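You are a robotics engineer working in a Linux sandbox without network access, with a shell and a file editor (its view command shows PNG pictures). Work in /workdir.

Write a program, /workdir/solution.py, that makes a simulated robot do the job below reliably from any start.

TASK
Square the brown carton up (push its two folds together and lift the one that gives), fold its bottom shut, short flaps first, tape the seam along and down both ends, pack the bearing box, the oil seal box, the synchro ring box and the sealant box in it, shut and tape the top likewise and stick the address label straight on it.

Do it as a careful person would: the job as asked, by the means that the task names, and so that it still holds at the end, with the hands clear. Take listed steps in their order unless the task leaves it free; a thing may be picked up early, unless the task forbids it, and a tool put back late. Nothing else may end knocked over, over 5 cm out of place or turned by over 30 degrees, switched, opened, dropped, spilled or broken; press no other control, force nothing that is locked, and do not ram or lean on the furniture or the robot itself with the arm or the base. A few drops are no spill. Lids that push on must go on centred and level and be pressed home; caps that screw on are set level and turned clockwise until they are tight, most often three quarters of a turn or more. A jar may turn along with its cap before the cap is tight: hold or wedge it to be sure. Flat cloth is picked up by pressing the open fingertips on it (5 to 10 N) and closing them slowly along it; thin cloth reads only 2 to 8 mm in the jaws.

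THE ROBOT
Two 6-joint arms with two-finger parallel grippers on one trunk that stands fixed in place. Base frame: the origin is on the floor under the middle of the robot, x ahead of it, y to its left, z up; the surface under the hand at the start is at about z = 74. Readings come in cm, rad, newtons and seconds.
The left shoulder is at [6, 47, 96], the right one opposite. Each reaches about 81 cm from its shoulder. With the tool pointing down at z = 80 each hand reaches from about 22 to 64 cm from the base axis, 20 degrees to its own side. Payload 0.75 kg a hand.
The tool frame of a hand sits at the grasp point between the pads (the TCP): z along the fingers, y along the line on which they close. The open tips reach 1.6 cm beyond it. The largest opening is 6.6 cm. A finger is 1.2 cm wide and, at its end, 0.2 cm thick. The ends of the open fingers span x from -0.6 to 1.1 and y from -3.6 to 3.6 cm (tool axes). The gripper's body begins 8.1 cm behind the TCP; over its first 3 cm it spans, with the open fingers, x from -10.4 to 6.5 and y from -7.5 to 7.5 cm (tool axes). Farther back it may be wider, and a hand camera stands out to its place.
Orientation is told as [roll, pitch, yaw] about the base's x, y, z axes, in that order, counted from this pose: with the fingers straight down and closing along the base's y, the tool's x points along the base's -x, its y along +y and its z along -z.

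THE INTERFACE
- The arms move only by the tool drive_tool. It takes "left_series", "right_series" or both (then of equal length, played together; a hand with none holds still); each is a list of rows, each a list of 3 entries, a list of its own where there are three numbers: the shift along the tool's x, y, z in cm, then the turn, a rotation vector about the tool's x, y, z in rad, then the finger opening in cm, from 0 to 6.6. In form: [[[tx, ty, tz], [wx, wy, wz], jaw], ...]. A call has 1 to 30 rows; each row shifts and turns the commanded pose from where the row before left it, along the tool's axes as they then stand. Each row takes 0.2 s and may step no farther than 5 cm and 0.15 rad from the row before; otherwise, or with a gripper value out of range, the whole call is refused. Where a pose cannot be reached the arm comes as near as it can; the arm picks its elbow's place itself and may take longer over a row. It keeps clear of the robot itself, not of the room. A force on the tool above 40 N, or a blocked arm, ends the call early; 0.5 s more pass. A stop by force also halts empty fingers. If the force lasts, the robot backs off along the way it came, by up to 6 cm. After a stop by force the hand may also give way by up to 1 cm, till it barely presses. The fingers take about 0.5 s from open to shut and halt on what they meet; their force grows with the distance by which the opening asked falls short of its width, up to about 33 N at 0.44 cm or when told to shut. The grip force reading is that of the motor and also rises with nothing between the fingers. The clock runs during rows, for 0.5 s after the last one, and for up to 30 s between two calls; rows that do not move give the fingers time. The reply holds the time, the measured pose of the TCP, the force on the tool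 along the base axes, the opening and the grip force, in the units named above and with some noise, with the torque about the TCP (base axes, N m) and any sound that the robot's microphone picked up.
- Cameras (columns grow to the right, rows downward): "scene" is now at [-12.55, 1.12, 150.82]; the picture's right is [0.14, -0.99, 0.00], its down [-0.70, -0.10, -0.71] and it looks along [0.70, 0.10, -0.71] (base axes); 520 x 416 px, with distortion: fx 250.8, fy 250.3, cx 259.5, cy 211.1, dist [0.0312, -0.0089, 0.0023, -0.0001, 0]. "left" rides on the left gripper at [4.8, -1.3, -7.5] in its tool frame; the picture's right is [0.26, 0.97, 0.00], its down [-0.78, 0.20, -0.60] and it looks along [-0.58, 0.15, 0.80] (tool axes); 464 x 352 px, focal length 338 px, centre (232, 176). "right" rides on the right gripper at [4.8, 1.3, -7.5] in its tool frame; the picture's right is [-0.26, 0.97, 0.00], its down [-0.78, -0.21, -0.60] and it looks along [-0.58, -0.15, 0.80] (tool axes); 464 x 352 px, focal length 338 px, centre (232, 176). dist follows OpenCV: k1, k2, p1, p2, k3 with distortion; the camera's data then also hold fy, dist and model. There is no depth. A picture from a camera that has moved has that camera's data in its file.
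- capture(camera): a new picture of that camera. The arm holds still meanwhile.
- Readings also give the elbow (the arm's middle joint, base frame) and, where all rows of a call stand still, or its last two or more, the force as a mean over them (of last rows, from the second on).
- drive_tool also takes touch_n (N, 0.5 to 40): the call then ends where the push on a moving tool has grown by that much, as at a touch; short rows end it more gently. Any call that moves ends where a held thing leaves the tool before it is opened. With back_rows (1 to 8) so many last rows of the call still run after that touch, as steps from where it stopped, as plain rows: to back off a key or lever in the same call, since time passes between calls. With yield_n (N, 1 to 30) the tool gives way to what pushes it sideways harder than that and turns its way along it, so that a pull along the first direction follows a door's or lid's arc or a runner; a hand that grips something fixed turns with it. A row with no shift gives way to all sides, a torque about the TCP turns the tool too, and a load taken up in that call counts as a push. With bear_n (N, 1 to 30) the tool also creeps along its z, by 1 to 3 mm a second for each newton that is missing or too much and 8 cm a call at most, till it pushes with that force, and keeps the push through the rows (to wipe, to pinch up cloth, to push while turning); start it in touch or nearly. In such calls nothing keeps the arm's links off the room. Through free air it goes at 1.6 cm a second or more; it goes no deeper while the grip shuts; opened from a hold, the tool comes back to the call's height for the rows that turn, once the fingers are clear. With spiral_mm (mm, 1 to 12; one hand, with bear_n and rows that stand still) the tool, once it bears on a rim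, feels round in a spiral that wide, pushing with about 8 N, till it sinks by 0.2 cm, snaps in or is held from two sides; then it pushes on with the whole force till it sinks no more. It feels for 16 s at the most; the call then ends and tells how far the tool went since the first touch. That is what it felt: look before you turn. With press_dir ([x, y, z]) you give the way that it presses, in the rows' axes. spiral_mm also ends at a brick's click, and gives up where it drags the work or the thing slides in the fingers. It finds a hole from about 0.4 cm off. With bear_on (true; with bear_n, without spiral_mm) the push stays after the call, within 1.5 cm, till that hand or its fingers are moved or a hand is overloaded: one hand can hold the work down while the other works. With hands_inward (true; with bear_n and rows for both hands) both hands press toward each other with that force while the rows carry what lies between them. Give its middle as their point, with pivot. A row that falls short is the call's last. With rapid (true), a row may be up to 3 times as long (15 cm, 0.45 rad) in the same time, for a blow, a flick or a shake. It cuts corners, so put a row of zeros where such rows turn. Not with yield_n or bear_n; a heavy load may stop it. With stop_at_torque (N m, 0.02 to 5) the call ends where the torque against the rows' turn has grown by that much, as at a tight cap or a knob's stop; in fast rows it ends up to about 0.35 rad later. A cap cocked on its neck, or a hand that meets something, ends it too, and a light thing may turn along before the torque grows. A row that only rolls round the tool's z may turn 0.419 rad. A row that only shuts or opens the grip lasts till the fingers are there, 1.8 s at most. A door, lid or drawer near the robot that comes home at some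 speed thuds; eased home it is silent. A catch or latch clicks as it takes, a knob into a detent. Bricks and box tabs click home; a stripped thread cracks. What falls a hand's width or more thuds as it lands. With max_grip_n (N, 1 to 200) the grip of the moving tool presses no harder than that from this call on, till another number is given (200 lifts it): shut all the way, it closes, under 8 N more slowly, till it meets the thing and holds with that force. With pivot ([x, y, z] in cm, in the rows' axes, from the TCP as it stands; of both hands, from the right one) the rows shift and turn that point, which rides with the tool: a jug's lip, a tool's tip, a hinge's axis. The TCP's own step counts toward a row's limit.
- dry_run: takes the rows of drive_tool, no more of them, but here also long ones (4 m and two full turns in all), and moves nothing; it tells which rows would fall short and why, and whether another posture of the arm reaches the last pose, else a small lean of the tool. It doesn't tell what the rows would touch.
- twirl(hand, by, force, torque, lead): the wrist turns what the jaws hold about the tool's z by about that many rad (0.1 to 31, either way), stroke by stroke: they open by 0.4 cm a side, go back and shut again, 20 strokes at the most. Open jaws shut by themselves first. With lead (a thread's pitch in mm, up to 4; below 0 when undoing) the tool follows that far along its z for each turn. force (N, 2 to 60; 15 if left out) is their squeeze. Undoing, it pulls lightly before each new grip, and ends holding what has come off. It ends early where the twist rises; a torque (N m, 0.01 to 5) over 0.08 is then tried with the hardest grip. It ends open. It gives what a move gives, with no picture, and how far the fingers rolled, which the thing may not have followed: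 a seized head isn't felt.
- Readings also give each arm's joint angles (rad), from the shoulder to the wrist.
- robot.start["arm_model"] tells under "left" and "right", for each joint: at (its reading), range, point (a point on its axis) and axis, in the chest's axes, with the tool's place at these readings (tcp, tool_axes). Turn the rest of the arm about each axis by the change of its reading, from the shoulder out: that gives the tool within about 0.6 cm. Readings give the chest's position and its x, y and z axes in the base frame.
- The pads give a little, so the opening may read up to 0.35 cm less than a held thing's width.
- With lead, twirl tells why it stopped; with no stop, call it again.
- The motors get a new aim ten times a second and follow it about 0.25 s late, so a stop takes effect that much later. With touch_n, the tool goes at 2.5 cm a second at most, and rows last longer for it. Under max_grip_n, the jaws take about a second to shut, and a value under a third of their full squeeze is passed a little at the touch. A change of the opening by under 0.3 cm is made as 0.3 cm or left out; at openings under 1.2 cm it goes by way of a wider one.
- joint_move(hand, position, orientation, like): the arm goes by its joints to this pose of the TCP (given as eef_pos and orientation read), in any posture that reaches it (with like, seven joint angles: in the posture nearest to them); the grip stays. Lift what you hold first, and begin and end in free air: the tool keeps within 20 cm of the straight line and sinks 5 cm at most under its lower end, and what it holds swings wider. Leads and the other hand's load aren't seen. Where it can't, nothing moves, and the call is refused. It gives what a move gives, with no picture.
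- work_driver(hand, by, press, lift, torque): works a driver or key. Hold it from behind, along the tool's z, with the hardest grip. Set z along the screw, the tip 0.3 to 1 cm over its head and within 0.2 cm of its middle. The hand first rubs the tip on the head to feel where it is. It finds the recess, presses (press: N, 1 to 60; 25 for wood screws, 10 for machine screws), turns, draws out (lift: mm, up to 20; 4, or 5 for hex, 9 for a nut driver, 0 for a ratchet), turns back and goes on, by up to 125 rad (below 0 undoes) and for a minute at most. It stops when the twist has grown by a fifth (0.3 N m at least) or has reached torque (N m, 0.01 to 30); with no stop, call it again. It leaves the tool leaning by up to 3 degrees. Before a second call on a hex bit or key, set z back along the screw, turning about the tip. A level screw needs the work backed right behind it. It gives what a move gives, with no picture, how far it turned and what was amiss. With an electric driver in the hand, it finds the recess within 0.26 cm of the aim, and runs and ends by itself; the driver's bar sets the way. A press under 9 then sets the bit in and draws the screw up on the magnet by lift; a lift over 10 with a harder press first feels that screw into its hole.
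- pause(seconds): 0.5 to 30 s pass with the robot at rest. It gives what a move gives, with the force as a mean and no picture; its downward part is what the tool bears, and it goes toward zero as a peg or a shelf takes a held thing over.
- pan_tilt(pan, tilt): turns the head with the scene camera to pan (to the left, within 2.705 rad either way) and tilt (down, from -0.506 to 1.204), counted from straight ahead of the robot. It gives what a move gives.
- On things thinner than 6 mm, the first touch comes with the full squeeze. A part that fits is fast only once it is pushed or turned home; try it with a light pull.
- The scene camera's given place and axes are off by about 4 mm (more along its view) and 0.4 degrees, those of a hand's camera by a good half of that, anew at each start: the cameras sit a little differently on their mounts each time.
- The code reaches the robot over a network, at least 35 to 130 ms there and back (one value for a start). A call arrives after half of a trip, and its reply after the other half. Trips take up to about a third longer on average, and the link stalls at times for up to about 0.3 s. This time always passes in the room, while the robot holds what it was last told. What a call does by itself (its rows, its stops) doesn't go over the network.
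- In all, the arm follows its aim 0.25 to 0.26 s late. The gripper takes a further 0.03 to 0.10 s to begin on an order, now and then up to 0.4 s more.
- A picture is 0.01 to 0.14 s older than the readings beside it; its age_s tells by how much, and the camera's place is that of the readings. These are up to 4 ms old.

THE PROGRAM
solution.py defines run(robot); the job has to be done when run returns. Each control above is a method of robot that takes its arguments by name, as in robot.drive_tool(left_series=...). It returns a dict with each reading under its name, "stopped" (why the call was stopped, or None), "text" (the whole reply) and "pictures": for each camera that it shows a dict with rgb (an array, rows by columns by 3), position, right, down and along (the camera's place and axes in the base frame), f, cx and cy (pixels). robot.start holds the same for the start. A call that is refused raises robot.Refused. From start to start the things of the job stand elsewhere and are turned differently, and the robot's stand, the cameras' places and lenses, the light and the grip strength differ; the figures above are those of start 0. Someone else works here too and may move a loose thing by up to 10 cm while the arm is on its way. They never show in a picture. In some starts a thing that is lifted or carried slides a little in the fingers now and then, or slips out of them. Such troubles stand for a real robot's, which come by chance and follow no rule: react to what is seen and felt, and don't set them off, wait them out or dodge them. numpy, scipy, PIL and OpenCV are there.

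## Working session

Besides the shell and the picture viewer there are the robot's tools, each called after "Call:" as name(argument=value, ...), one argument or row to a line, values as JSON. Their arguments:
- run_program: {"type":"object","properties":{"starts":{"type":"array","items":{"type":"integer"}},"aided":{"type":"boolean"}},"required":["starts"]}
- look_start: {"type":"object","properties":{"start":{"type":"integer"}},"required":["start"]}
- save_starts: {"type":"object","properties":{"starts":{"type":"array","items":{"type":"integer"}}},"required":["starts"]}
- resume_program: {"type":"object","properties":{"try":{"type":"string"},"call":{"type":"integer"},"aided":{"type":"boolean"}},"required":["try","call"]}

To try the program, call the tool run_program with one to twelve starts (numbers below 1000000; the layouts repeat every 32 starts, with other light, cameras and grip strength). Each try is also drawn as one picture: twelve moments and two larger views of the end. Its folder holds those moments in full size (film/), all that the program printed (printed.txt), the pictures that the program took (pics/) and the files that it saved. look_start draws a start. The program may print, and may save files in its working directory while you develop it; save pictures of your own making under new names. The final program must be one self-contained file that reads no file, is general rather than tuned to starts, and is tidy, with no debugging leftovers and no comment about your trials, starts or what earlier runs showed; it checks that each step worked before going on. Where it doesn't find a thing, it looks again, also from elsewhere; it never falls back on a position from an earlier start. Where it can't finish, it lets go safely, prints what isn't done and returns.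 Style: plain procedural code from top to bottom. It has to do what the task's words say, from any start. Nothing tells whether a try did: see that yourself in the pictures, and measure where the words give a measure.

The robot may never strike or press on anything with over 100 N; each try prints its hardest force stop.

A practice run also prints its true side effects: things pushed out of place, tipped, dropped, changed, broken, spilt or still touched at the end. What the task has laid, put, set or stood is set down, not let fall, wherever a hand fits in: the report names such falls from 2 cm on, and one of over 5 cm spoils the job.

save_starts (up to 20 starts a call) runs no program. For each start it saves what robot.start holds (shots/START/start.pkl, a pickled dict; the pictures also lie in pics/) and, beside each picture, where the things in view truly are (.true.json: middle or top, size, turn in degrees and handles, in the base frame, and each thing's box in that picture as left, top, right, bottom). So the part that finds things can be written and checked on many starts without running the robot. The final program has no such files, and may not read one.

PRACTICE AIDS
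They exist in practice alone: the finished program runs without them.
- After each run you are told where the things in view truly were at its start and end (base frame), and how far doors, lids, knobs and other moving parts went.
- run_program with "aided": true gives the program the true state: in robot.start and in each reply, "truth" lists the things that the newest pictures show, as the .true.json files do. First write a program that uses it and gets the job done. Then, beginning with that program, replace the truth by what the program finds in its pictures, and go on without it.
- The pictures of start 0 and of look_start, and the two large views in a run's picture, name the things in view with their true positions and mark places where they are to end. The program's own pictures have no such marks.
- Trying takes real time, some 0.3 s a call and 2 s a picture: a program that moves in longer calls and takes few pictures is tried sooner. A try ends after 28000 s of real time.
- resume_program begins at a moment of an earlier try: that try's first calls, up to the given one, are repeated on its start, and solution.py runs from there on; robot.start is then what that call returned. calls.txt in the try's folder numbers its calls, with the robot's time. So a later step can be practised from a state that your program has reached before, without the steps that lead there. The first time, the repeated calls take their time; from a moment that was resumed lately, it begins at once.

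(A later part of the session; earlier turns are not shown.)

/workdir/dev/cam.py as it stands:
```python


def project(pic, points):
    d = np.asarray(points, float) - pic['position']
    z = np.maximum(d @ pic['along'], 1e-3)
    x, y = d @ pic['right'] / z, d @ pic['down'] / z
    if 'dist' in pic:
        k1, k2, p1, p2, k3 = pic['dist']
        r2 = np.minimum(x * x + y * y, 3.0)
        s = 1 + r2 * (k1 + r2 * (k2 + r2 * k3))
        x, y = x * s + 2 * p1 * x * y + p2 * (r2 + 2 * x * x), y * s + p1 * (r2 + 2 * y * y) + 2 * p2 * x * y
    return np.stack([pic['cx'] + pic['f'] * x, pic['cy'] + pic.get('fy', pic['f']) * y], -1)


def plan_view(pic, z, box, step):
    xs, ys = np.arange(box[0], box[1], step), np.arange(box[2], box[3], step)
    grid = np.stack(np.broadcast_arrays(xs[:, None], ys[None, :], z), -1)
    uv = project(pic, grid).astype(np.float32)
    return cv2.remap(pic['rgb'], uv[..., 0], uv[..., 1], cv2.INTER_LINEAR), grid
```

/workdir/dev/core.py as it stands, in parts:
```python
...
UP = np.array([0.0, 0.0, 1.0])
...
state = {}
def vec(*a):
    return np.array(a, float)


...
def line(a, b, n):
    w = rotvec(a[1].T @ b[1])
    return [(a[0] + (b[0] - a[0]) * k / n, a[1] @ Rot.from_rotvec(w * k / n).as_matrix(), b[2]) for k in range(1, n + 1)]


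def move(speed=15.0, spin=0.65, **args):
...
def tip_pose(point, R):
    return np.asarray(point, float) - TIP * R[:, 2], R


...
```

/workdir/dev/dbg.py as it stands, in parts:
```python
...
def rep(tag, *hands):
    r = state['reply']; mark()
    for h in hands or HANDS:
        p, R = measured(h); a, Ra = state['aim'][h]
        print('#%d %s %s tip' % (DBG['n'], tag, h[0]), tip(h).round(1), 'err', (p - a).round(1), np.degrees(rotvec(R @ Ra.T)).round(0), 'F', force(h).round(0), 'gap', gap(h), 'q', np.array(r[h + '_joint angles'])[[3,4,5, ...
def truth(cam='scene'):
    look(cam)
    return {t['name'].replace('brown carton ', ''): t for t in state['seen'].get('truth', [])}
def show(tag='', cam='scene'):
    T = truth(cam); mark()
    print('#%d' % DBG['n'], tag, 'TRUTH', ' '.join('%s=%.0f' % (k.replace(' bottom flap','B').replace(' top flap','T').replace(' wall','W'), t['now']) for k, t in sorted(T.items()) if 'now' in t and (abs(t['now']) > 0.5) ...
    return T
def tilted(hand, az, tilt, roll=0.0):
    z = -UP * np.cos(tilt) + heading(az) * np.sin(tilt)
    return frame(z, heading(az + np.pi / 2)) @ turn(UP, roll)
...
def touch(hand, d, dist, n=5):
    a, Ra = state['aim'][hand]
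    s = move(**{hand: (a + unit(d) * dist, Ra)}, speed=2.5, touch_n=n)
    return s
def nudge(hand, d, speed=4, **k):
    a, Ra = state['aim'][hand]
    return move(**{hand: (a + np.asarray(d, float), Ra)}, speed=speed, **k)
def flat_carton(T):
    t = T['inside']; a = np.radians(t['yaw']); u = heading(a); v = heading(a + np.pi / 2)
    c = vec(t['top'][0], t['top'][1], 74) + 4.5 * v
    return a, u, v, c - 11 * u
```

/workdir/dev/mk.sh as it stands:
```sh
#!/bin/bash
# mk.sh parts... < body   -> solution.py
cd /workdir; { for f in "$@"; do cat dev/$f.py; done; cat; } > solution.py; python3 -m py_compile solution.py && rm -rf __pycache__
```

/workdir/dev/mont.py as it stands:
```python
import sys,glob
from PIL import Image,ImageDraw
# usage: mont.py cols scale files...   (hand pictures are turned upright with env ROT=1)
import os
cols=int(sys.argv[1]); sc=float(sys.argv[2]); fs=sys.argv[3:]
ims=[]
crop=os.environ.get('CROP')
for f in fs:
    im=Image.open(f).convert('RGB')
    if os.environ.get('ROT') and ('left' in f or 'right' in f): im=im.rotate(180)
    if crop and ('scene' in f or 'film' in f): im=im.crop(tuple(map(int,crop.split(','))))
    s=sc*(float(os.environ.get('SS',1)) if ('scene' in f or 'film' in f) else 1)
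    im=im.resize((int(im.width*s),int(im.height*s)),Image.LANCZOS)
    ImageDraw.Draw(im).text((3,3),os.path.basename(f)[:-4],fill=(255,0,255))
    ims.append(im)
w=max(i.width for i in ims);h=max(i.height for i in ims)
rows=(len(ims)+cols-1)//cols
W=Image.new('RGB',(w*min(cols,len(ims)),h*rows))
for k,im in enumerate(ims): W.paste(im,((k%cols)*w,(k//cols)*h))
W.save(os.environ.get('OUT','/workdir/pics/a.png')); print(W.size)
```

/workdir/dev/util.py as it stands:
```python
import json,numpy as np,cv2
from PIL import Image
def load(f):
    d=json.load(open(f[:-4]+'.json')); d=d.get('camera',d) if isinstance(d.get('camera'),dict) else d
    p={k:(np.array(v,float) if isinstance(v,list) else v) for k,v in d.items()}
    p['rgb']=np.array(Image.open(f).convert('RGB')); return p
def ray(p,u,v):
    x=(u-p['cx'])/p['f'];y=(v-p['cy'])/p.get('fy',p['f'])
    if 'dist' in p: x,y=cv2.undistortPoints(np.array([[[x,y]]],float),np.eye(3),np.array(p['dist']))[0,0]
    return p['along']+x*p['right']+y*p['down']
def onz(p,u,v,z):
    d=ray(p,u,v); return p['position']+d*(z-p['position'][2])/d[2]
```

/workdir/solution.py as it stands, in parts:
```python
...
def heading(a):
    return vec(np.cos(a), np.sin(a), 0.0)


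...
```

Call:
resume_program(
  try="005_start15",
  call=29,
  aided=true,
)

```text
start 15: the program ran to its end; ended at 44 s after 13 calls; force stops 0; side effects: none; picture: runs/017_start15/film.png
truly, at the start (base frame, cm): brown carton middle [42.5, -2.5, 74.2], turned -90.0 degrees; bearing box middle [33.5, 17.7, 76.0], turned -86.0 degrees; brown carton inside top [38.0, -2.5, 81.8], turned -90.0 degrees; oil seal box middle [33.8, 27.3, 75.9], turned -95.0 degrees; synchro ring box middle [47.5, 17.7, 76.4], turned -93.0 degrees; sealant box middle [47.0, 27.3, 76.3], turned 2.0 degrees; address label middle [63.4, 18.0, 81.5], turned -90.0 degrees; order board middle [42.0, 22.5, 74.4], turned -90.0 degrees; brown carton left bottom flap middle [34.0, 1.0, 74.8], turned to 0.0 degrees (shut 90.0, open 0.0); brown carton front bottom flap middle [33.6, -2.5, 74.2], turned to 0.0 degrees (shut 90.0, open 0.0); brown carton back bottom flap middle [33.6, -17.5, 75.1], turned to 0.0 degrees (shut 90.0, open 0.0); brown carton left wall middle [42.5, 1.0, 74.8], turned to 2.0 degrees (shut 90.0, open 0.0); brown carton back wall middle [42.5, -17.5, 75.1], turned to 178.0 degrees (shut 90.0, open 0.0); brown carton left top flap middle [51.0, 1.0, 74.8], turned to 0.0 degrees (shut 90.0, open 0.0); label feeder middle [66.0, 18.0, 77.7], turned -90.0 degrees; brown carton front top flap middle [51.4, -2.5, 74.2], turned to 0.0 degrees (shut 90.0, open 0.0)
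truly, at the end (base frame, cm): brown carton middle [46.1, 0.3, 74.2], turned -91.0 degrees; bearing box middle [34.3, 18.4, 76.0], turned -82.0 degrees; brown carton inside top [41.7, 0.4, 81.8], turned -91.0 degrees; oil seal box middle [34.0, 27.9, 75.9], turned -91.0 degrees; synchro ring box middle [48.8, 20.3, 76.4], turned -85.0 degrees; sealant box middle [47.1, 28.8, 76.3], turned 6.0 degrees; address label middle [63.4, 18.0, 81.5], turned -90.0 degrees; brown carton left wall middle [46.2, 5.0, 78.3], turned to 30.3 degrees (shut 90.0, open 0.0); brown carton left top flap middle [54.7, 4.8, 78.3], turned to 0.0 degrees (shut 90.0, open 0.0); order board middle [42.4, 23.7, 74.4], turned -86.0 degrees; brown carton left bottom flap middle [37.7, 5.1, 78.3], turned to 0.0 degrees (shut 90.0, open 0.0); brown carton back wall middle [45.9, -12.6, 82.1], turned to 149.7 degrees (shut 90.0, open 0.0); brown carton right wall middle [45.9, -17.2, 78.0], turned to 30.3 degrees (shut 90.0, open 0.0); brown carton back bottom flap middle [37.1, -12.5, 82.1], turned to 0.0 degrees (shut 90.0, open 0.0); brown carton right bottom flap middle [37.4, -17.1, 78.0], turned to -0.0 degrees (shut 90.0, open 0.0); brown carton front bottom flap middle [37.2, 0.5, 74.2], turned to 0.1 degrees (shut 90.0, open 0.0)
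truly, parts that move: brown carton left bottom flap turns from 90 (shut) to 0 (open) degrees: 0 at the start, 0 to 0 on the way, 0 at the end; brown carton front bottom flap turns from 90 (shut) to 0 (open) degrees: 0 at the start, 0 to 0.1 on the way, 0.1 at the end; brown carton back bottom flap turns from 90 (shut) to 0 (open) degrees: 0 at the start, 0 to 0 on the way, 0 at the end; brown carton left wall turns from 90 (shut) to 0 (open) degrees: 2 at the start, 2 to 84.8 on the way, 30.3 at the end; brown carton back wall turns from 90 (shut) to 0 (open) degrees: 178 at the start, 95.2 to 178 on the way, 149.7 at the end; brown carton left top flap turns from 90 (shut) to 0 (open) degrees: 0 at the start, 0 to 0 on the way, 0 at the end; brown carton front top flap turns from 90 (shut) to 0 (open) degrees: 0 at the start, 0 to 0 on the way, 0 at the end; brown carton right wall turns from 90 (shut) to 0 (open) degrees: 4.1 at the start, 4.1 to 84.8 on the way, 30.3 at the end
#0 start l tip [46.7 12.3 74.1] err [0. 0. 0.] [0. 0. 0.] F [-0.  6.  4.] gap 4.97 q [ 1.6  0.8  0.6 -1.7] 
#0 start r tip [ 44.2 -11.6  89.1] err [ 1.6 -1.7  1.2] [ 0. -2. -2.] F [ -6. -12.  10.] gap 4.97 q [ 1.5  0.3  1.  -1. ] 
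#1  TRUTH backW=95 leftW=85 rightW=85 [([41.6, 0.8, 81.8], -91.0, None), ([46.0, 0.7, 74.2], -91.0, 0)]
#2 back r tip [ 43.8 -12.5  89. ] err [ 1.3 -0.7  0.8] [ 0. -2. -1.] F [11.  3. 10.] gap 5.04 q [ 1.5  0.3  1.  -1.1] 
#3  TRUTH backW=98 leftW=82 rightW=82 [([41.5, 0.8, 81.8], -92.0, None), ([46.0, 0.7, 74.2], -92.0, 0)]
#4 back r tip [ 43.4 -14.4  88.6] err [ 0.9 -0.5  0.1] [-0. -1. -1.] F [11.  3.  5.] gap 5.04 q [ 1.6  0.3  1.  -1.1] 
#5  TRUTH backW=105 leftW=75 rightW=75 [([41.4, 0.8, 81.8], -93.0, None), ([45.8, 0.6, 74.2], -93.0, 0)]
#6 back r tip [ 42.6 -15.9  88.2] err [ 0.1 -0.  -0.6] [-1.  0. -0.] F [ 9.  5. -1.] gap 5.0 q [ 1.6  0.3  1.  -1.2] 
#7  TRUTH backW=111 leftW=69 rightW=69 [([41.2, 0.8, 81.8], -94.0, None), ([45.6, 0.6, 74.2], -94.0, 0)]
#8 back r tip [ 42.6 -17.9  88.4] err [ 0.1 -0.  -0.7] [-1.  0. -0.] F [10.  5. -3.] gap 5.0 q [ 1.7  0.4  1.  -1.2] 
#9  TRUTH backW=133 leftW=47 rightW=47 [([41.7, 0.4, 81.8], -91.0, None), ([46.1, 0.3, 74.2], -91.0, 0)]
#10 10s TRUTH backW=150 leftW=30 rightW=30 [([41.7, 0.4, 81.8], -91.0, None), ([46.1, 0.3, 74.2], -91.0, 0)]
#12  TRUTH backW=150 leftW=30 rightW=30 [([41.7, 0.4, 81.8], -91.0, None), ([46.1, 0.3, 74.2], -91.0, 0)]
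```

```bash
cd /workdir; dev/mk.sh core dbg <<'EOF'
def main(robot):
    RL=tilted('left',-np.pi/2,0.55); RR=tilted('right',np.pi/2,0.35)
    x=42.5; t=np.radians(105)
    state['aim']['right']=tip_pose([x,-13.5-14*np.cos(t),74.4+14*np.sin(t)],RR)
    state['jaw']={'left':5,'right':5}
    RL2=tilted('left',-np.pi/2,0.9)
    move(left=tip_pose([45,-1,74.4],RL2),right=tip_pose([44,-23,88.5],RR),speed=5); rep('shift'); T=show()
    yA=T['inside']['top'][1]+11
    C=lambda d,e=0: tip_pose([44.5,yA-22-(15+e)*np.cos(np.radians(d)),74.3+(15+e)*np.sin(np.radians(d))],RR)
    def Cin(d):
        p,R=C(d); return (p+vec(0,-0.3,-1.0),R)
    for d in (100,115): move(right=Cin(d),speed=5); rep('d%d'%d,'right'); show()
    nudge('left',[0,4,1]); nudge('left',[0,12,12],speed=10); show('left off')
    for d in (125,135,145): move(right=Cin(d),speed=5); rep('d%d'%d,'right'); show()
    for d in (135,125,110,100,90,75): 
        p,R=C(d); move(right=(p+vec(0,-1.5,0),R),speed=5); rep('d%d'%d,'right'); show()
    robot.pause(seconds=10); show('10s')
EOF
```

```text
(no output)
```

Call:
resume_program(
  try="005_start15",
  call=29,
  aided=true,
)

```text
start 15: the program ran to its end; ended at 60 s after 29 calls; force stops 0; side effects: none; picture: runs/018_start15/film.png
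truly, at the start (base frame, cm): brown carton middle [42.5, -2.5, 74.2], turned -90.0 degrees; bearing box middle [33.5, 17.7, 76.0], turned -86.0 degrees; brown carton inside top [38.0, -2.5, 81.8], turned -90.0 degrees; oil seal box middle [33.8, 27.3, 75.9], turned -95.0 degrees; synchro ring box middle [47.5, 17.7, 76.4], turned -93.0 degrees; sealant box middle [47.0, 27.3, 76.3], turned 2.0 degrees; address label middle [63.4, 18.0, 81.5], turned -90.0 degrees; order board middle [42.0, 22.5, 74.4], turned -90.0 degrees; brown carton left bottom flap middle [34.0, 1.0, 74.8], turned to 0.0 degrees (shut 90.0, open 0.0); brown carton front bottom flap middle [33.6, -2.5, 74.2], turned to 0.0 degrees (shut 90.0, open 0.0); brown carton back bottom flap middle [33.6, -17.5, 75.1], turned to 0.0 degrees (shut 90.0, open 0.0); brown carton left wall middle [42.5, 1.0, 74.8], turned to 2.0 degrees (shut 90.0, open 0.0); brown carton back wall middle [42.5, -17.5, 75.1], turned to 178.0 degrees (shut 90.0, open 0.0); brown carton left top flap middle [51.0, 1.0, 74.8], turned to 0.0 degrees (shut 90.0, open 0.0); label feeder middle [66.0, 18.0, 77.7], turned -90.0 degrees; brown carton front top flap middle [51.4, -2.5, 74.2], turned to 0.0 degrees (shut 90.0, open 0.0)
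truly, at the end (base frame, cm): brown carton middle [46.0, -11.3, 74.2], turned -86.0 degrees; bearing box middle [34.3, 18.4, 76.0], turned -82.0 degrees; brown carton inside top [41.5, -11.6, 81.8], turned -86.0 degrees; oil seal box middle [34.0, 27.9, 75.9], turned -91.0 degrees; synchro ring box middle [48.8, 20.3, 76.4], turned -85.0 degrees; sealant box middle [47.1, 28.8, 76.3], turned 6.0 degrees; address label middle [63.4, 18.0, 81.5], turned -90.0 degrees; brown carton right wall middle [46.7, -22.6, 81.9], turned to 89.1 degrees (shut 90.0, open 0.0); brown carton right bottom flap middle [38.3, -23.2, 81.8], turned to -0.0 degrees (shut 90.0, open 0.0); brown carton right top flap middle [55.2, -22.0, 81.8], turned to -0.0 degrees (shut 90.0, open 0.0); brown carton back wall middle [46.0, -11.5, 89.5], turned to 90.9 degrees (shut 90.0, open 0.0); order board middle [42.4, 23.7, 74.4], turned -86.0 degrees; brown carton back bottom flap middle [37.1, -12.1, 89.5], turned to 0.0 degrees (shut 90.0, open 0.0); brown carton left wall middle [45.3, -0.3, 81.9], turned to 89.1 degrees (shut 90.0, open 0.0); red tape gun middle [44.9, -40.4, 76.9], turned 0.0 degrees; brown carton left top flap middle [53.7, 0.3, 81.9], turned to 0.0 degrees (shut 90.0, open 0.0)
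truly, parts that move: brown carton left bottom flap turns from 90 (shut) to 0 (open) degrees: 0 at the start, 0 to 0 on the way, 0 at the end; brown carton front bottom flap turns from 90 (shut) to 0 (open) degrees: 0 at the start, 0 to 1.3 on the way, 1.3 at the end; brown carton back bottom flap turns from 90 (shut) to 0 (open) degrees: 0 at the start, 0 to 0 on the way, 0 at the end; brown carton left wall turns from 90 (shut) to 0 (open) degrees: 2 at the start, 2 to 135.1 on the way, 89.1 at the end; brown carton back wall turns from 90 (shut) to 0 (open) degrees: 178 at the start, 45 to 178 on the way, 90.9 at the end; brown carton left top flap turns from 90 (shut) to 0 (open) degrees: 0 at the start, 0 to 0 on the way, 0 at the end; brown carton front top flap turns from 90 (shut) to 0 (open) degrees: 0 at the start, 0 to 0 on the way, 0 at the end; brown carton right wall turns from 90 (shut) to 0 (open) degrees: 4.1 at the start, 4.1 to 135.1 on the way, 89.1 at the end
4  1.  -1.2] 
#6  TRUTH backW=57 leftW=123 rightW=123 [([41.2, -13.6, 81.8], -88.0, None), ([45.6, -13.4, 74.2], -88.0, 0)]
#9 left off TRUTH backW=57 leftW=123 rightW=123 [([41.3, -13.5, 81.8], -87.0, None), ([45.7, -13.3, 74.2], -87.0, 0)]
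#10 d125 r tip [ 44.1 -14.   85.7] err [-0.4 -0.3  0.1] [-0.  0.  0.] F [-7. -6.  1.] gap 5.0 q [ 1.6  0.4  0.9 -1.2] 
#11  TRUTH backW=48 leftW=132 rightW=132 [([41.3, -13.2, 81.8], -87.0, None), ([45.7, -12.9, 74.2], -87.0, 0)]
#12 d135 r tip [ 44.8 -12.3  85.1] err [ 0.3 -0.6  1.1] [ 0. -0. -1.] F [ -7. -10.  12.] gap 5.0 q [ 1.5  0.4  0.9 -1.1] 
#13  TRUTH backW=45 leftW=135 rightW=135 [([41.8, -12.2, 81.8], -87.0, None), ([46.2, -11.9, 74.2], -87.0, 0)]
#14 d145 r tip [ 45.8 -10.5  85.1] err [ 1.3 -0.6  3.2] [ 2. -2. -1.] F [-13. -16.  28.] gap 5.08 q [ 1.4  0.4  0.9 -1.1] 
#15  TRUTH backW=45 leftW=135 rightW=135 [([42.7, -10.4, 81.8], -87.0, None), ([47.2, -10.1, 74.2], -87.0, 0)]
#16 d135 r tip [ 44.3 -12.3  84.8] err [-0.2  0.6 -0.1] [ 0.  0. -0.] F [7. 6. 1.] gap 5.0 q [ 1.5  0.4  0.9 -1.2] 
#17  TRUTH backW=45 frontB=1 leftW=135 rightW=135 [([41.6, -11.6, 81.8], -86.0, None), ([46.0, -11.3, 74.2], -86.0, 0)]
#18 d125 r tip [ 44.4 -14.8  85.7] err [-0.1  0.1 -0.8] [-0.  1. -0.] F [10.  6. -4.] gap 5.0 q [ 1.6  0.4  0.9 -1.2] 
#19  TRUTH backW=55 frontB=1 leftW=125 rightW=125 [([41.6, -11.6, 81.8], -86.0, None), ([46.0, -11.3, 74.2], -86.0, 0)]
#20 d110 r tip [ 44.5 -18.3  87.6] err [ 0.   0.  -0.7] [-0.  1.  0.] F [ 9.  6. -2.] gap 5.0 q [ 1.6  0.4  1.  -1.2] 
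#21  TRUTH backW=71 leftW=109 rightW=109 [([41.5, -11.6, 81.8], -86.0, None), ([46.0, -11.3, 74.2], -86.0, 0)]
#22 d100 r tip [ 44.5 -20.8  88.4] err [ 0.   0.2 -0.7] [-0.  0.  0.] F [10.  5. -2.] gap 5.0 q [ 1.7  0.4  1.  -1.3] 
#23  TRUTH backW=81 leftW=99 rightW=99 [([41.5, -11.6, 81.8], -86.0, None), ([46.0, -11.3, 74.2], -86.0, 0)]
#24 d90 r tip [ 44.4 -23.3  88.5] err [-0.   0.2 -0.8] [-0.  1.  0.] F [10.  4. -3.] gap 5.0 q [ 1.7  0.4  1.  -1.4] 
#25  TRUTH backW=90 leftW=90 rightW=90 [([41.5, -11.6, 81.8], -86.0, None), ([46.0, -11.3, 74.2], -86.0, 0)]
#26 d75 r tip [ 44.4 -27.3  88.2] err [-0.   0.1 -0.6] [-0.  1.  0.] F [ 9.  4. -2.] gap 5.0 q [ 1.8  0.4  1.  -1.5] 
#27  TRUTH backW=91 leftW=89 rightW=89 [([41.5, -11.6, 81.8], -86.0, None), ([46.0, -11.3, 74.2], -86.0, 0), ([44.9, -40.4, 76.9], 0.0, 0)]
#28 10s TRUTH backW=91 leftW=89 rightW=89 [([41.5, -11.6, 81.8], -86.0, None), ([46.0, -11.3, 74.2], -86.0, 0), ([44.9, -40.4, 76.9], 0.0, 0)]
```

```bash
cd /workdir; tail -2 runs/018_start15/calls.txt; dev/mk.sh core dbg <<'EOF'
def main(robot):
    state['jaw']={'left':5,'right':5}
    RR=tilted('right',np.pi/2,0.35)
    T=show()
    a,u,v,A=flat_carton(T)
    P=lambda s,w,z: A+s*u+w*v+z*UP
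    move(right=[tip_pose(P(26,0,19),RR),tip_pose(P(16,0,18),RR)])
    touch('right',-UP,4,4); rep('top','right'); nudge('right',-0.3*UP); show()
    nudge('right',3*u-0.4*UP); rep('drag','right'); show()
    nudge('right',3*UP); show('rel'); robot.pause(seconds=3); show('3s')
EOF
```

```text
57 60.0 s pause
58 60.3 s capture
```

Call:
resume_program(
  try="018_start15",
  call=58,
  aided=true,
)

```text
start 15: the program ran to its end; ended at 71 s after 11 calls; force stops 0; side effects: none; picture: runs/019_start15/film.png
truly, at the start (base frame, cm): brown carton middle [42.5, -2.5, 74.2], turned -90.0 degrees; bearing box middle [33.5, 17.7, 76.0], turned -86.0 degrees; brown carton inside top [38.0, -2.5, 81.8], turned -90.0 degrees; oil seal box middle [33.8, 27.3, 75.9], turned -95.0 degrees; synchro ring box middle [47.5, 17.7, 76.4], turned -93.0 degrees; sealant box middle [47.0, 27.3, 76.3], turned 2.0 degrees; address label middle [63.4, 18.0, 81.5], turned -90.0 degrees; order board middle [42.0, 22.5, 74.4], turned -90.0 degrees; brown carton left bottom flap middle [34.0, 1.0, 74.8], turned to 0.0 degrees (shut 90.0, open 0.0); brown carton front bottom flap middle [33.6, -2.5, 74.2], turned to 0.0 degrees (shut 90.0, open 0.0); brown carton back bottom flap middle [33.6, -17.5, 75.1], turned to 0.0 degrees (shut 90.0, open 0.0); brown carton left wall middle [42.5, 1.0, 74.8], turned to 2.0 degrees (shut 90.0, open 0.0); brown carton back wall middle [42.5, -17.5, 75.1], turned to 178.0 degrees (shut 90.0, open 0.0); brown carton left top flap middle [51.0, 1.0, 74.8], turned to 0.0 degrees (shut 90.0, open 0.0); label feeder middle [66.0, 18.0, 77.7], turned -90.0 degrees; brown carton front top flap middle [51.4, -2.5, 74.2],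 turned to 0.0 degrees (shut 90.0, open 0.0)
truly, at the end (base frame, cm): brown carton middle [46.0, -11.3, 74.2], turned -86.0 degrees; bearing box middle [34.3, 18.4, 76.0], turned -82.0 degrees; brown carton inside top [41.5, -11.6, 81.8], turned -86.0 degrees; oil seal box middle [34.0, 27.9, 75.9], turned -91.0 degrees; synchro ring box middle [48.8, 20.3, 76.4], turned -85.0 degrees; sealant box middle [47.1, 28.8, 76.3], turned 6.0 degrees; address label middle [63.4, 18.0, 81.5], turned -90.0 degrees; brown carton back wall middle [46.0, -11.5, 89.5], turned to 90.9 degrees (shut 90.0, open 0.0); brown carton back bottom flap middle [37.1, -12.1, 89.5], turned to 0.0 degrees (shut 90.0, open 0.0); brown carton right wall middle [46.7, -22.6, 81.9], turned to 89.1 degrees (shut 90.0, open 0.0); brown carton back top flap middle [54.9, -11.0, 89.5], turned to 0.0 degrees (shut 90.0, open 0.0); brown carton right bottom flap middle [38.3, -23.2, 81.8], turned to -0.0 degrees (shut 90.0, open 0.0); brown carton right top flap middle [55.2, -22.0, 81.8], turned to -0.0 degrees (shut 90.0, open 0.0); order board middle [42.4, 23.7, 74.4], turned -86.0 degrees; brown carton left wall middle [45.3, -0.3, 81.9], turned to 89.1 degrees (shut 90.0, open 0.0); brown carton left top flap middle [53.7, 0.3, 81.9], turned to 0.0 degrees (shut 90.0, open 0.0)
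truly, parts that move: brown carton left bottom flap turns from 90 (shut) to 0 (open) degrees: 0 at the start, 0 to 0 on the way, 0 at the end; brown carton front bottom flap turns from 90 (shut) to 0 (open) degrees: 0 at the start, 0 to 1.3 on the way, 1.3 at the end; brown carton back bottom flap turns from 90 (shut) to 0 (open) degrees: 0 at the start, 0 to 0 on the way, 0 at the end; brown carton left wall turns from 90 (shut) to 0 (open) degrees: 2 at the start, 2 to 135.1 on the way, 89.1 at the end; brown carton back wall turns from 90 (shut) to 0 (open) degrees: 178 at the start, 45 to 178 on the way, 90.9 at the end; brown carton left top flap turns from 90 (shut) to 0 (open) degrees: 0 at the start, 0 to 0 on the way, 0 at the end; brown carton front top flap turns from 90 (shut) to 0 (open) degrees: 0 at the start, 0 to 0 on the way, 0 at the end; brown carton right wall turns from 90 (shut) to 0 (open) degrees: 4.1 at the start, 4.1 to 135.1 on the way, 89.1 at the end
#1  TRUTH backW=91 leftW=89 rightW=89 [([41.5, -11.6, 81.8], -86.0, None), ([46.0, -11.3, 74.2], -86.0, 0), ([44.9, -40.4, 76.9], 0.0, 0)]
#3 top r tip [ 46.2 -16.4  91.8] err [0. 0. 0.] [0. 0. 0.] F [-4. -2. -4.] gap 5.0 q [ 1.4  0.3  1.1 -1.2] stopped in row 4 (right hand): the force on the tool changed by as much as was asked; the commanded 
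#5  TRUTH backW=91 leftW=89 rightW=89 [([41.5, -11.6, 81.8], -86.0, None), ([46.0, -11.3, 74.2], -86.0, 0)]
#6 drag r tip [ 46.5 -19.2  91. ] err [ 0.2  0.2 -0.2] [-0.  1. -0.] F [12.  6. -0.] gap 5.0 q [ 1.5  0.3  1.1 -1.2] 
#7  TRUTH backW=91 leftW=89 rightW=89 [([41.5, -11.6, 81.8], -86.0, None), ([46.0, -11.3, 74.2], -86.0, 0)]
#9 rel TRUTH backW=91 leftW=89 rightW=89 [([41.5, -11.6, 81.8], -86.0, None), ([46.0, -11.3, 74.2], -86.0, 0)]
#10 3s TRUTH backW=91 leftW=89 rightW=89 [([41.5, -11.6, 81.8], -86.0, None), ([46.0, -11.3, 74.2], -86.0, 0)]
```

```bash
cd /workdir; dev/mk.sh core dbg <<'EOF'
def main(robot):
    state['jaw']={'left':5,'right':5}
    RR=tilted('right',np.pi/2,0.35); RL=tilted('left',-np.pi/2,0.5)
    T=truth()
    a,u,v,A=flat_carton(T)
    P=lambda s,w,z: A+s*u+w*v+z*UP
    move(right=[tip_pose(P(26,0,19),RR),tip_pose(P(16,0,18),RR),tip_pose(P(16,0,15.1),RR)]); rep('top','right'); show()
    nudge('right',3*u-0.4*UP); rep('drag','right'); show()
    nudge('right',3*UP); show('rel'); robot.pause(seconds=3); show('3s')
    move(right=[tip_pose(P(18,0,18),RR),tip_pose(P(18,0,14.7),RR)]); nudge('right',-3*u); show('back')
    move(left=[tip_pose(P(-4,-8,20),RL)+(0,),tip_pose(P(-3,-10,8),RL)])
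    for d in (20,45,90,130):
        b=np.radians(d); r=5
        Q=lambda e: tip_pose(P(-0.4+r*np.sin(np.radians(e)),-4.7-r*np.cos(np.radians(e)),8),tilted('left',a+0.6*max(0,np.radians(e)-0.5),0.9))
        move(left=[Q(e) for e in range(-15,d+1,5)],speed=8); rep('f%d'%d,'left'); show()
        move(left=[Q(e) for e in range(d,-21,-10)],speed=8); show('rel')
EOF
```

```text
(no output)
```

Call:
resume_program(
  try="018_start15",
  call=58,
  aided=true,
)

```text
start 15: the program crashed; ended at 60 s after 1 calls; force stops 0; side effects: none; picture: runs/020_start15/film.png
truly, at the start (base frame, cm): brown carton middle [42.5, -2.5, 74.2], turned -90.0 degrees; bearing box middle [33.5, 17.7, 76.0], turned -86.0 degrees; brown carton inside top [38.0, -2.5, 81.8], turned -90.0 degrees; oil seal box middle [33.8, 27.3, 75.9], turned -95.0 degrees; synchro ring box middle [47.5, 17.7, 76.4], turned -93.0 degrees; sealant box middle [47.0, 27.3, 76.3], turned 2.0 degrees; address label middle [63.4, 18.0, 81.5], turned -90.0 degrees; order board middle [42.0, 22.5, 74.4], turned -90.0 degrees; brown carton left bottom flap middle [34.0, 1.0, 74.8], turned to 0.0 degrees (shut 90.0, open 0.0); brown carton front bottom flap middle [33.6, -2.5, 74.2], turned to 0.0 degrees (shut 90.0, open 0.0); brown carton back bottom flap middle [33.6, -17.5, 75.1], turned to 0.0 degrees (shut 90.0, open 0.0); brown carton left wall middle [42.5, 1.0, 74.8], turned to 2.0 degrees (shut 90.0, open 0.0); brown carton back wall middle [42.5, -17.5, 75.1], turned to 178.0 degrees (shut 90.0, open 0.0); brown carton left top flap middle [51.0, 1.0, 74.8], turned to 0.0 degrees (shut 90.0, open 0.0); label feeder middle [66.0, 18.0, 77.7], turned -90.0 degrees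; brown carton front top flap middle [51.4, -2.5, 74.2], turned to 0.0 degrees (shut 90.0, open 0.0)
truly, at the end (base frame, cm): brown carton middle [46.0, -11.3, 74.2], turned -86.0 degrees; bearing box middle [34.3, 18.4, 76.0], turned -82.0 degrees; oil seal box middle [34.0, 27.9, 75.9], turned -91.0 degrees; synchro ring box middle [48.8, 20.3, 76.4], turned -85.0 degrees; sealant box middle [47.1, 28.8, 76.3], turned 6.0 degrees; address label middle [63.4, 18.0, 81.5], turned -90.0 degrees; brown carton right wall middle [46.7, -22.6, 81.9], turned to 89.1 degrees (shut 90.0, open 0.0); brown carton right bottom flap middle [38.3, -23.2, 81.8], turned to -0.0 degrees (shut 90.0, open 0.0); brown carton right top flap middle [55.2, -22.0, 81.8], turned to -0.0 degrees (shut 90.0, open 0.0); brown carton back wall middle [46.0, -11.5, 89.5], turned to 90.9 degrees (shut 90.0, open 0.0); order board middle [42.4, 23.7, 74.4], turned -86.0 degrees; brown carton back bottom flap middle [37.1, -12.1, 89.5], turned to 0.0 degrees (shut 90.0, open 0.0); brown carton left wall middle [45.3, -0.3, 81.9], turned to 89.1 degrees (shut 90.0, open 0.0); red tape gun middle [44.9, -40.4, 76.9], turned 0.0 degrees; brown carton left top flap middle [53.7, 0.3, 81.9], turned to 0.0 degrees (shut 90.0, open 0.0); brown carton back top flap middle [54.9, -11.0, 89.5], turned to 0.0 degrees (shut 90.0, open 0.0)
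truly, parts that move: brown carton left bottom flap turns from 90 (shut) to 0 (open) degrees: 0 at the start, 0 to 0 on the way, 0 at the end; brown carton front bottom flap turns from 90 (shut) to 0 (open) degrees: 0 at the start, 0 to 0 on the way, 0 at the end; brown carton back bottom flap turns from 90 (shut) to 0 (open) degrees: 0 at the start, 0 to 0 on the way, 0 at the end; brown carton left wall turns from 90 (shut) to 0 (open) degrees: 2 at the start, 2 to 89.1 on the way, 89.1 at the end; brown carton back wall turns from 90 (shut) to 0 (open) degrees: 178 at the start, 90.9 to 178 on the way, 90.9 at the end; brown carton left top flap turns from 90 (shut) to 0 (open) degrees: 0 at the start, 0 to 0 on the way, 0 at the end; brown carton front top flap turns from 90 (shut) to 0 (open) degrees: 0 at the start, 0 to 0 on the way, 0 at the end; brown carton right wall turns from 90 (shut) to 0 (open) degrees: 89.1 at the start, 89.1 to 89.1 on the way, 89.1 at the end
Traceback (most recent call last):
  File "solution.py", line 204, in run
    try: main(robot)
         ~~~~^^^^^^^
  File "solution.py", line 228, in main
    a,u,v,A=flat_carton(T)
            ~~~~~~~~~~~^^^
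  File "solution.py", line 221, in flat_carton
    t = T['inside']; a = np.radians(t['yaw']); u = heading(a); v = heading(a + np.pi / 2)
        ~^^^^^^^^^^
KeyError: 'inside'
```

```bash
cd /workdir; cat >> dev/dbg.py <<'EOF'
def true_carton(T):
    """origin A (fold, mid wall, inner face), axes u (A->B), v (toward top), n (front->back), wall angle"""
    th = None
    for k in ('left wall', 'right wall'):
        if k in T: th = np.radians(T[k]['now'])
    if 'back wall' in T: th = np.radians(180 - T['back wall']['now'])
    if th is None: th = np.pi / 2
    X, Y, Z = np.eye(3); e = vec(np.cos(th), 0, np.sin(th)); ne = vec(-np.sin(th), 0, np.cos(th))
    mid = {'front': (11 * X - .175 * Z, -X, 5.05), 'right': (22 * X + 7.5 * e - .175 * ne, -e, 4.68), 'back': (11 * X + 15 * e + .175 * Z, X, 5.05), 'left': (7.5 * e + .175 * ne, e, 4.68)}
    m, w = [], []
    for n, (c, ax, d) in mid.items():
        for end, sg in (('bottom', -1), ('top', 1)):
            t = T.get('%s %s flap' % (n, end))
            if t: m += [c + sg * d * Y, c + sg * d * Y - sg * 6 * ax]; w += [vec(*t['pivot']), vec(*t['pivot']) + 6 * vec(*t['axis'])]
        t = T.get(n + ' wall')
        if t: m += [c, c - 6 * Y]; w += [vec(*t['centre']), vec(*t['centre']) + 6 * vec(*t['axis'])]
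    m, w = np.array(m), np.array(w)
    R = Rot.align_vectors(w - w.mean(0), m - m.mean(0))[0].as_matrix()
    o = w.mean(0) - R @ m.mean(0)
    res = np.abs(m @ R.T + o - w).max()
    if res > 0.4: print('carton fit', res)
    return o, R, th
def flat_carton(T):
    o, R, th = true_carton(T)
    a = np.arctan2(R[1, 0], R[0, 0])
    return a, heading(a), heading(a + np.pi / 2), vec(o[0], o[1], 74)
EOF
sed -n '/^def main/,$p' solution.py > /tmp/body.py; dev/mk.sh core dbg < /tmp/body.py; python3 - <<'EOF'
import json,sys
sys.path.insert(0,'/workdir')
exec(open('/workdir/solution.py').read())
import glob
for f in ['/workdir/shots/8/pics/000_scene.true.json','/workdir/shots/15/pics/000_scene.true.json']:
    T={t['name'].replace('brown carton ',''):t for t in json.load(open(f))['things']}
    print(true_carton(T))
EOF
```

```text
(array([45.26,  5.81, 74.36]), array([[-0.15,  0.99, -0.  ],
       [-0.99, -0.15,  0.  ],
       [ 0.  ,  0.  ,  1.  ]]), np.float64(0.03490658503988659))
(array([42.5 ,  8.49, 74.36]), array([[-0.,  1., -0.],
       [-1., -0.,  0.],
       [ 0.,  0.,  1.]]), np.float64(0.03490658503988659))
```

Call:
resume_program(
  try="018_start15",
  call=58,
  aided=true,
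)

```text
start 15: the program ran to its end; ended at 102 s after 29 calls; force stops 0; side effects: none; picture: runs/021_start15/film.png
truly, at the start (base frame, cm): brown carton middle [42.5, -2.5, 74.2], turned -90.0 degrees; bearing box middle [33.5, 17.7, 76.0], turned -86.0 degrees; brown carton inside top [38.0, -2.5, 81.8], turned -90.0 degrees; oil seal box middle [33.8, 27.3, 75.9], turned -95.0 degrees; synchro ring box middle [47.5, 17.7, 76.4], turned -93.0 degrees; sealant box middle [47.0, 27.3, 76.3], turned 2.0 degrees; address label middle [63.4, 18.0, 81.5], turned -90.0 degrees; order board middle [42.0, 22.5, 74.4], turned -90.0 degrees; brown carton left bottom flap middle [34.0, 1.0, 74.8], turned to 0.0 degrees (shut 90.0, open 0.0); brown carton front bottom flap middle [33.6, -2.5, 74.2], turned to 0.0 degrees (shut 90.0, open 0.0); brown carton back bottom flap middle [33.6, -17.5, 75.1], turned to 0.0 degrees (shut 90.0, open 0.0); brown carton left wall middle [42.5, 1.0, 74.8], turned to 2.0 degrees (shut 90.0, open 0.0); brown carton back wall middle [42.5, -17.5, 75.1], turned to 178.0 degrees (shut 90.0, open 0.0); brown carton left top flap middle [51.0, 1.0, 74.8], turned to 0.0 degrees (shut 90.0, open 0.0); label feeder middle [66.0, 18.0, 77.7], turned -90.0 degrees; brown carton front top flap middle [51.4, -2.5, 74.2], turned to 0.0 degrees (shut 90.0, open 0.0)
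truly, at the end (base frame, cm): brown carton middle [46.4, -11.9, 74.2], turned -83.0 degrees; bearing box middle [34.3, 18.4, 76.0], turned -82.0 degrees; oil seal box middle [34.0, 27.9, 75.9], turned -91.0 degrees; synchro ring box middle [48.8, 20.3, 76.4], turned -85.0 degrees; sealant box middle [47.1, 28.8, 76.3], turned 6.0 degrees; address label middle [63.4, 18.0, 81.5], turned -90.0 degrees; brown carton back wall middle [47.0, -17.1, 88.6], turned to 110.4 degrees (shut 90.0, open 0.0); brown carton back bottom flap middle [38.2, -18.2, 88.6], turned to 0.0 degrees (shut 90.0, open 0.0); brown carton back top flap middle [55.8, -16.0, 88.6], turned to 0.0 degrees (shut 90.0, open 0.0); brown carton left bottom flap middle [36.9, -4.6, 81.4], turned to 1.5 degrees (shut 90.0, open 0.0); brown carton left wall middle [45.3, -3.4, 81.5], turned to 69.6 degrees (shut 90.0, open 0.0); brown carton right wall middle [48.0, -25.6, 81.3], turned to 69.6 degrees (shut 90.0, open 0.0); brown carton right bottom flap middle [39.6, -26.6, 81.3], turned to -0.0 degrees (shut 90.0, open 0.0); brown carton left top flap middle [53.8, -2.4, 81.5], turned to 0.0 degrees (shut 90.0, open 0.0); brown carton front bottom flap middle [37.6, -13.0, 74.3], turned to 1.3 degrees (shut 90.0, open 0.0); brown carton front top flap middle [55.2, -10.9, 74.2], turned to 0.4 degrees (shut 90.0, open 0.0)
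truly, parts that move: brown carton left bottom flap turns from 90 (shut) to 0 (open) degrees: 0 at the start, 0 to 7.3 on the way, 1.5 at the end; brown carton front bottom flap turns from 90 (shut) to 0 (open) degrees: 0 at the start, 0 to 1.3 on the way, 1.3 at the end; brown carton back bottom flap turns from 90 (shut) to 0 (open) degrees: 0 at the start, 0 to 0 on the way, 0 at the end; brown carton left wall turns from 90 (shut) to 0 (open) degrees: 2 at the start, 2 to 89.3 on the way, 69.6 at the end; brown carton back wall turns from 90 (shut) to 0 (open) degrees: 178 at the start, 90.7 to 178 on the way, 110.4 at the end; brown carton left top flap turns from 90 (shut) to 0 (open) degrees: 0 at the start, 0 to 0 on the way, 0 at the end; brown carton front top flap turns from 90 (shut) to 0 (open) degrees: 0 at the start, 0 to 0.5 on the way, 0.4 at the end; brown carton right wall turns from 90 (shut) to 0 (open) degrees: 89.1 at the start, 69.6 to 89.3 on the way, 69.6 at the end
#2 top r tip [ 46.4 -16.3  90.3] err [0.  0.  1.2] [ 0. -1.  0.] F [2. 2. 3.] gap 5.0 q [ 1.5  0.3  1.1 -1.2] 
#3  TRUTH backW=91 leftW=89 rightW=89 [([46.0, -11.3, 74.2], -86.0, 0)]
#4 drag r tip [ 46.5 -18.8  89.7] err [0.  0.5 1. ] [ 0. -1.  1.] F [6. 3. 7.] gap 4.97 q [ 1.5  0.4  1.  -1.3] 
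#5  TRUTH backW=100 frontB=1 leftW=80 rightW=80 [([46.0, -11.3, 74.2], -86.0, 0)]
#7 rel TRUTH backW=102 leftW=78 rightW=78 [([46.0, -11.3, 74.2], -86.0, 0)]
#8 3s TRUTH backW=102 leftW=78 rightW=78 [([46.0, -11.3, 74.2], -86.0, 0)]
#11 back TRUTH backW=91 leftW=89 rightW=89 [([46.0, -11.3, 74.2], -86.0, 0)]
#13 f20 l tip [36.4 -1.4 82.4] err [0.4 0.9 0.4] [ 0. -1.  0.] F [-6. 10.  3.] gap 0.0 q [ 1.8  1.6  0.5 -2. ] 
#14  TRUTH backW=91 frontB=1 leftB=7 leftW=89 rightW=89 [([46.1, -11.4, 74.2], -86.0, 0)]
#16 rel TRUTH backW=91 frontB=1 leftB=1 leftW=89 rightW=89 [([46.1, -11.4, 74.2], -86.0, 0)]
#17 f45 l tip [38.7 -2.4 82.2] err [1.4 1.6 0.2] [ 1. -0.  1.] F [-5. 14.  5.] gap 0.0 q [ 1.7  1.7  0.3 -2. ] 
#18  TRUTH backW=95 frontB=1 leftB=3 leftW=85 rightW=85 [([46.5, -11.9, 74.2], -84.0, 0)]
#20 rel TRUTH backW=97 frontB=1 leftB=1 leftW=83 rightW=83 [([46.4, -11.9, 74.2], -83.0, 0)]
OUT OF REACH ['left hand out of reach, approached as far as the arm can: row 20 (row 20: joint 6 at its end (1 is at the shoulder); short by 0.4 cm and 0.052 rad)']
#21 f90 l tip [39.8 -4.7 82.6] err [-0.9  0.6  0.6] [ 1. -1. -9.] F [-4.  8.  3.] gap 0.0 q [ 1.7  2.9  0.1 -2.9] 
#22  TRUTH backW=109 frontB=1 leftB=2 leftW=71 rightW=71 [([46.4, -11.9, 74.2], -83.0, 0)]
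#24 rel TRUTH backW=110 frontB=1 leftB=2 leftW=70 rightW=70 [([46.4, -11.9, 74.2], -83.0, 0)]
OUT OF REACH ['left hand out of reach, approached as far as the arm can: row 23 (row 23: joint 6 at its end (1 is at the shoulder); short by 0.3 cm and 0.052 rad)']
#25 f130 l tip [39.8 -4.7 82.6] err [-3.8 -0.3  0.6] [  0.  -0. -33.] F [-3.  7.  3.] gap 0.0 q [ 1.7  2.8  0.1 -2.9] 
#26  TRUTH backW=110 frontB=1 leftB=2 leftW=70 rightW=70 [([46.4, -11.9, 74.2], -83.0, 0)]
#28 rel TRUTH backW=110 frontB=1 leftB=2 leftW=70 rightW=70 [([46.4, -11.9, 74.2], -83.0, 0)]
```

```bash
cd /workdir
ls runs/003_start0/pics/*right.png runs/004_start0/pics/*right.png runs/010_start8/pics/*.png | tr '\n' ' '
```

```text
runs/003_start0/pics/000_right.png runs/003_start0/pics/008_right.png runs/003_start0/pics/010_right.png runs/003_start0/pics/014_right.png runs/003_start0/pics/016_right.png runs/003_start0/pics/018_right.png runs/004_start0/pics/000_right.png runs/004_start0/pics/006_right.png runs/004_start0/pics/010_right.png runs/004_start0/pics/015_right.png runs/004_start0/pics/019_right.png runs/004_start0/pics/024_right.png runs/004_start0/pics/029_right.png runs/004_start0/pics/033_right.png runs/004_start0/pics/039_right.png runs/004_start0/pics/043_right.png runs/004_start0/pics/048_right.png runs/010_start8/pics/000_left.png runs/010_start8/pics/000_right.png runs/010_start8/pics/000_scene.png runs/010_start8/pics/001_scene.png runs/010_start8/pics/008_left.png runs/010_start8/pics/009_right.png runs/010_start8/pics/011_scene.png runs/010_start8/pics/014_scene.png runs/010_start8/pics/021_left.png runs/010_start8/pics/022_right.png runs/010_start8/pics/026_scene.png runs/010_start8/pics/029_scene.png runs/010_start8/pics/036_left.png runs/010_start8/pics/037_right.png runs/010_start8/pics/039_scene.png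 runs/010_start8/pics/042_scene.png runs/010_start8/pics/049_left.png runs/010_start8/pics/050_right.png runs/010_start8/pics/053_scene.png runs/010_start8/pics/056_scene.png runs/010_start8/pics/063_left.png runs/010_start8/pics/064_right.png runs/010_start8/pics/067_scene.png runs/010_start8/pics/070_scene.png runs/010_start8/pics/077_left.png runs/010_start8/pics/078_right.png runs/010_start8/pics/081_scene.png runs/010_start8/pics/084_scene.png 
```

```bash
cd /workdir; ROT=1 python3 dev/mont.py 4 0.8 $(ls runs/004_start0/pics/*right.png | tail -10) runs/003_start0/pics/014_right.png runs/003_start0/pics/016_right.png
```

```text
(1484, 843)
```

View /workdir/pics/a.png

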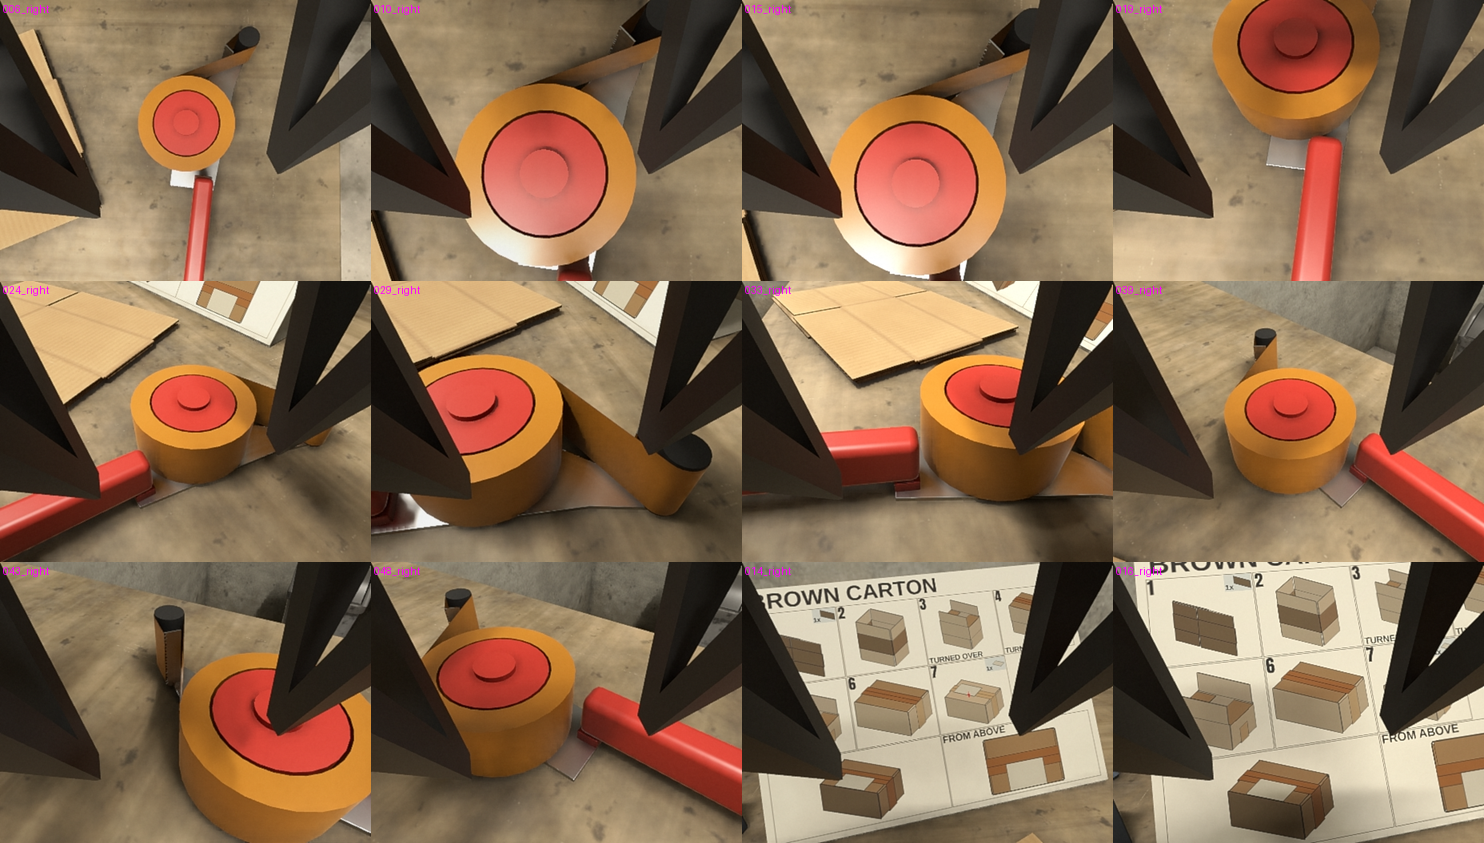

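```bash
cd /workdir; python3 - <<'EOF'
import sys,json; sys.path.insert(0,'dev')
from util import *
exec(open('dev/cam.py').read())
ims=[]
for f in ('006','010'):
    p=load(f'runs/004_start0/pics/{f}_right.png'); print(p['position'],p['along'])
    for z in (79.5,):
        im,g=plan_view(p,z,(32,68,-56,-36),0.04)
        im=im[::-1,::-1].copy()
        for x in range(34,68,2): cv2.putText(im,str(x),(0,int((68-x)/.04)+4),0,.4,(0,255,255)); cv2.line(im,(20,int((68-x)/.04)),(30,int((68-x)/.04)),(0,255,255))
        for y in range(-54,-36,2): cv2.putText(im,str(y),(int((-36-y)/.04)-12,12),0,.4,(0,255,255)); cv2.line(im,(int((-36-y)/.04),15),(int((-36-y)/.04),25),(0,255,255))
        ims.append(im)
p=load('runs/004_start0/pics/043_right.png'); c=cv2.resize(p['rgb'][::-1,::-1][30:210,150:260],None,fx=5,fy=5,interpolation=cv2.INTER_CUBIC); ims.append(c)
Image.fromarray(np.hstack(ims)).save('pics/a.png')
import glob
for f in glob.glob('runs/004_start0/pics/006*true*'): print([t for t in json.load(open(f))['things'] if 'gun' in t['name']])
EOF
grep -m1 -o "{'name': 'red tape gun'[^}]*}" -r runs/00[34]*/printed.txt; python3 -c "
import json
for s in (12,14,28):
  print([t for t in json.load(open(f'/workdir/shots/{s}/pics/000_scene.true.json'))['things'] if 'gun' in t['name']])"
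```

```text
[ 49.47 -45.04 108.98] [ 0.1072 -0.0023 -0.9943]
[ 55.03 -45.16  95.3 ] [ 0.0864 -0.0065 -0.9962]
runs/004_start0/printed.txt:{'name': 'red tape gun', 'centre': [50.2, -44.9, 76.9], 'size': [30.7, 12.5, 5.8], 'yaw': -4.0, 'tilt': 0, 'foot_top_z': [74.0, 79.8], 'handles': [[40.8, -46.0, 76.9]]}
[{'name': 'red tape gun', 'centre': [44.4, -49.7, 76.9], 'size': [30.7, 12.5, 5.8], 'yaw': -9.0, 'tilt': 0, 'foot_top_z': [74.0, 79.8], 'handles': [[34.9, -49.9, 76.9]], 'box': [399, 194, 441, 267]}]
[{'name': 'red tape gun', 'centre': [42.1, -45.1, 76.9], 'size': [30.7, 12.5, 5.8], 'yaw': -3.0, 'tilt': 0, 'foot_top_z': [74.0, 79.8], 'handles': [[32.7, -46.3, 76.9]], 'box': [374, 174, 409, 239]}]
[{'name': 'red tape gun', 'centre': [42.8, -62.9, 76.9], 'size': [30.7, 12.5, 5.8], 'yaw': -1.0, 'tilt': 0, 'foot_top_z': [74.0, 79.8], 'handles': [[33.5, -64.5, 76.9]], 'box': [357, 197, 402, 253]}]
```

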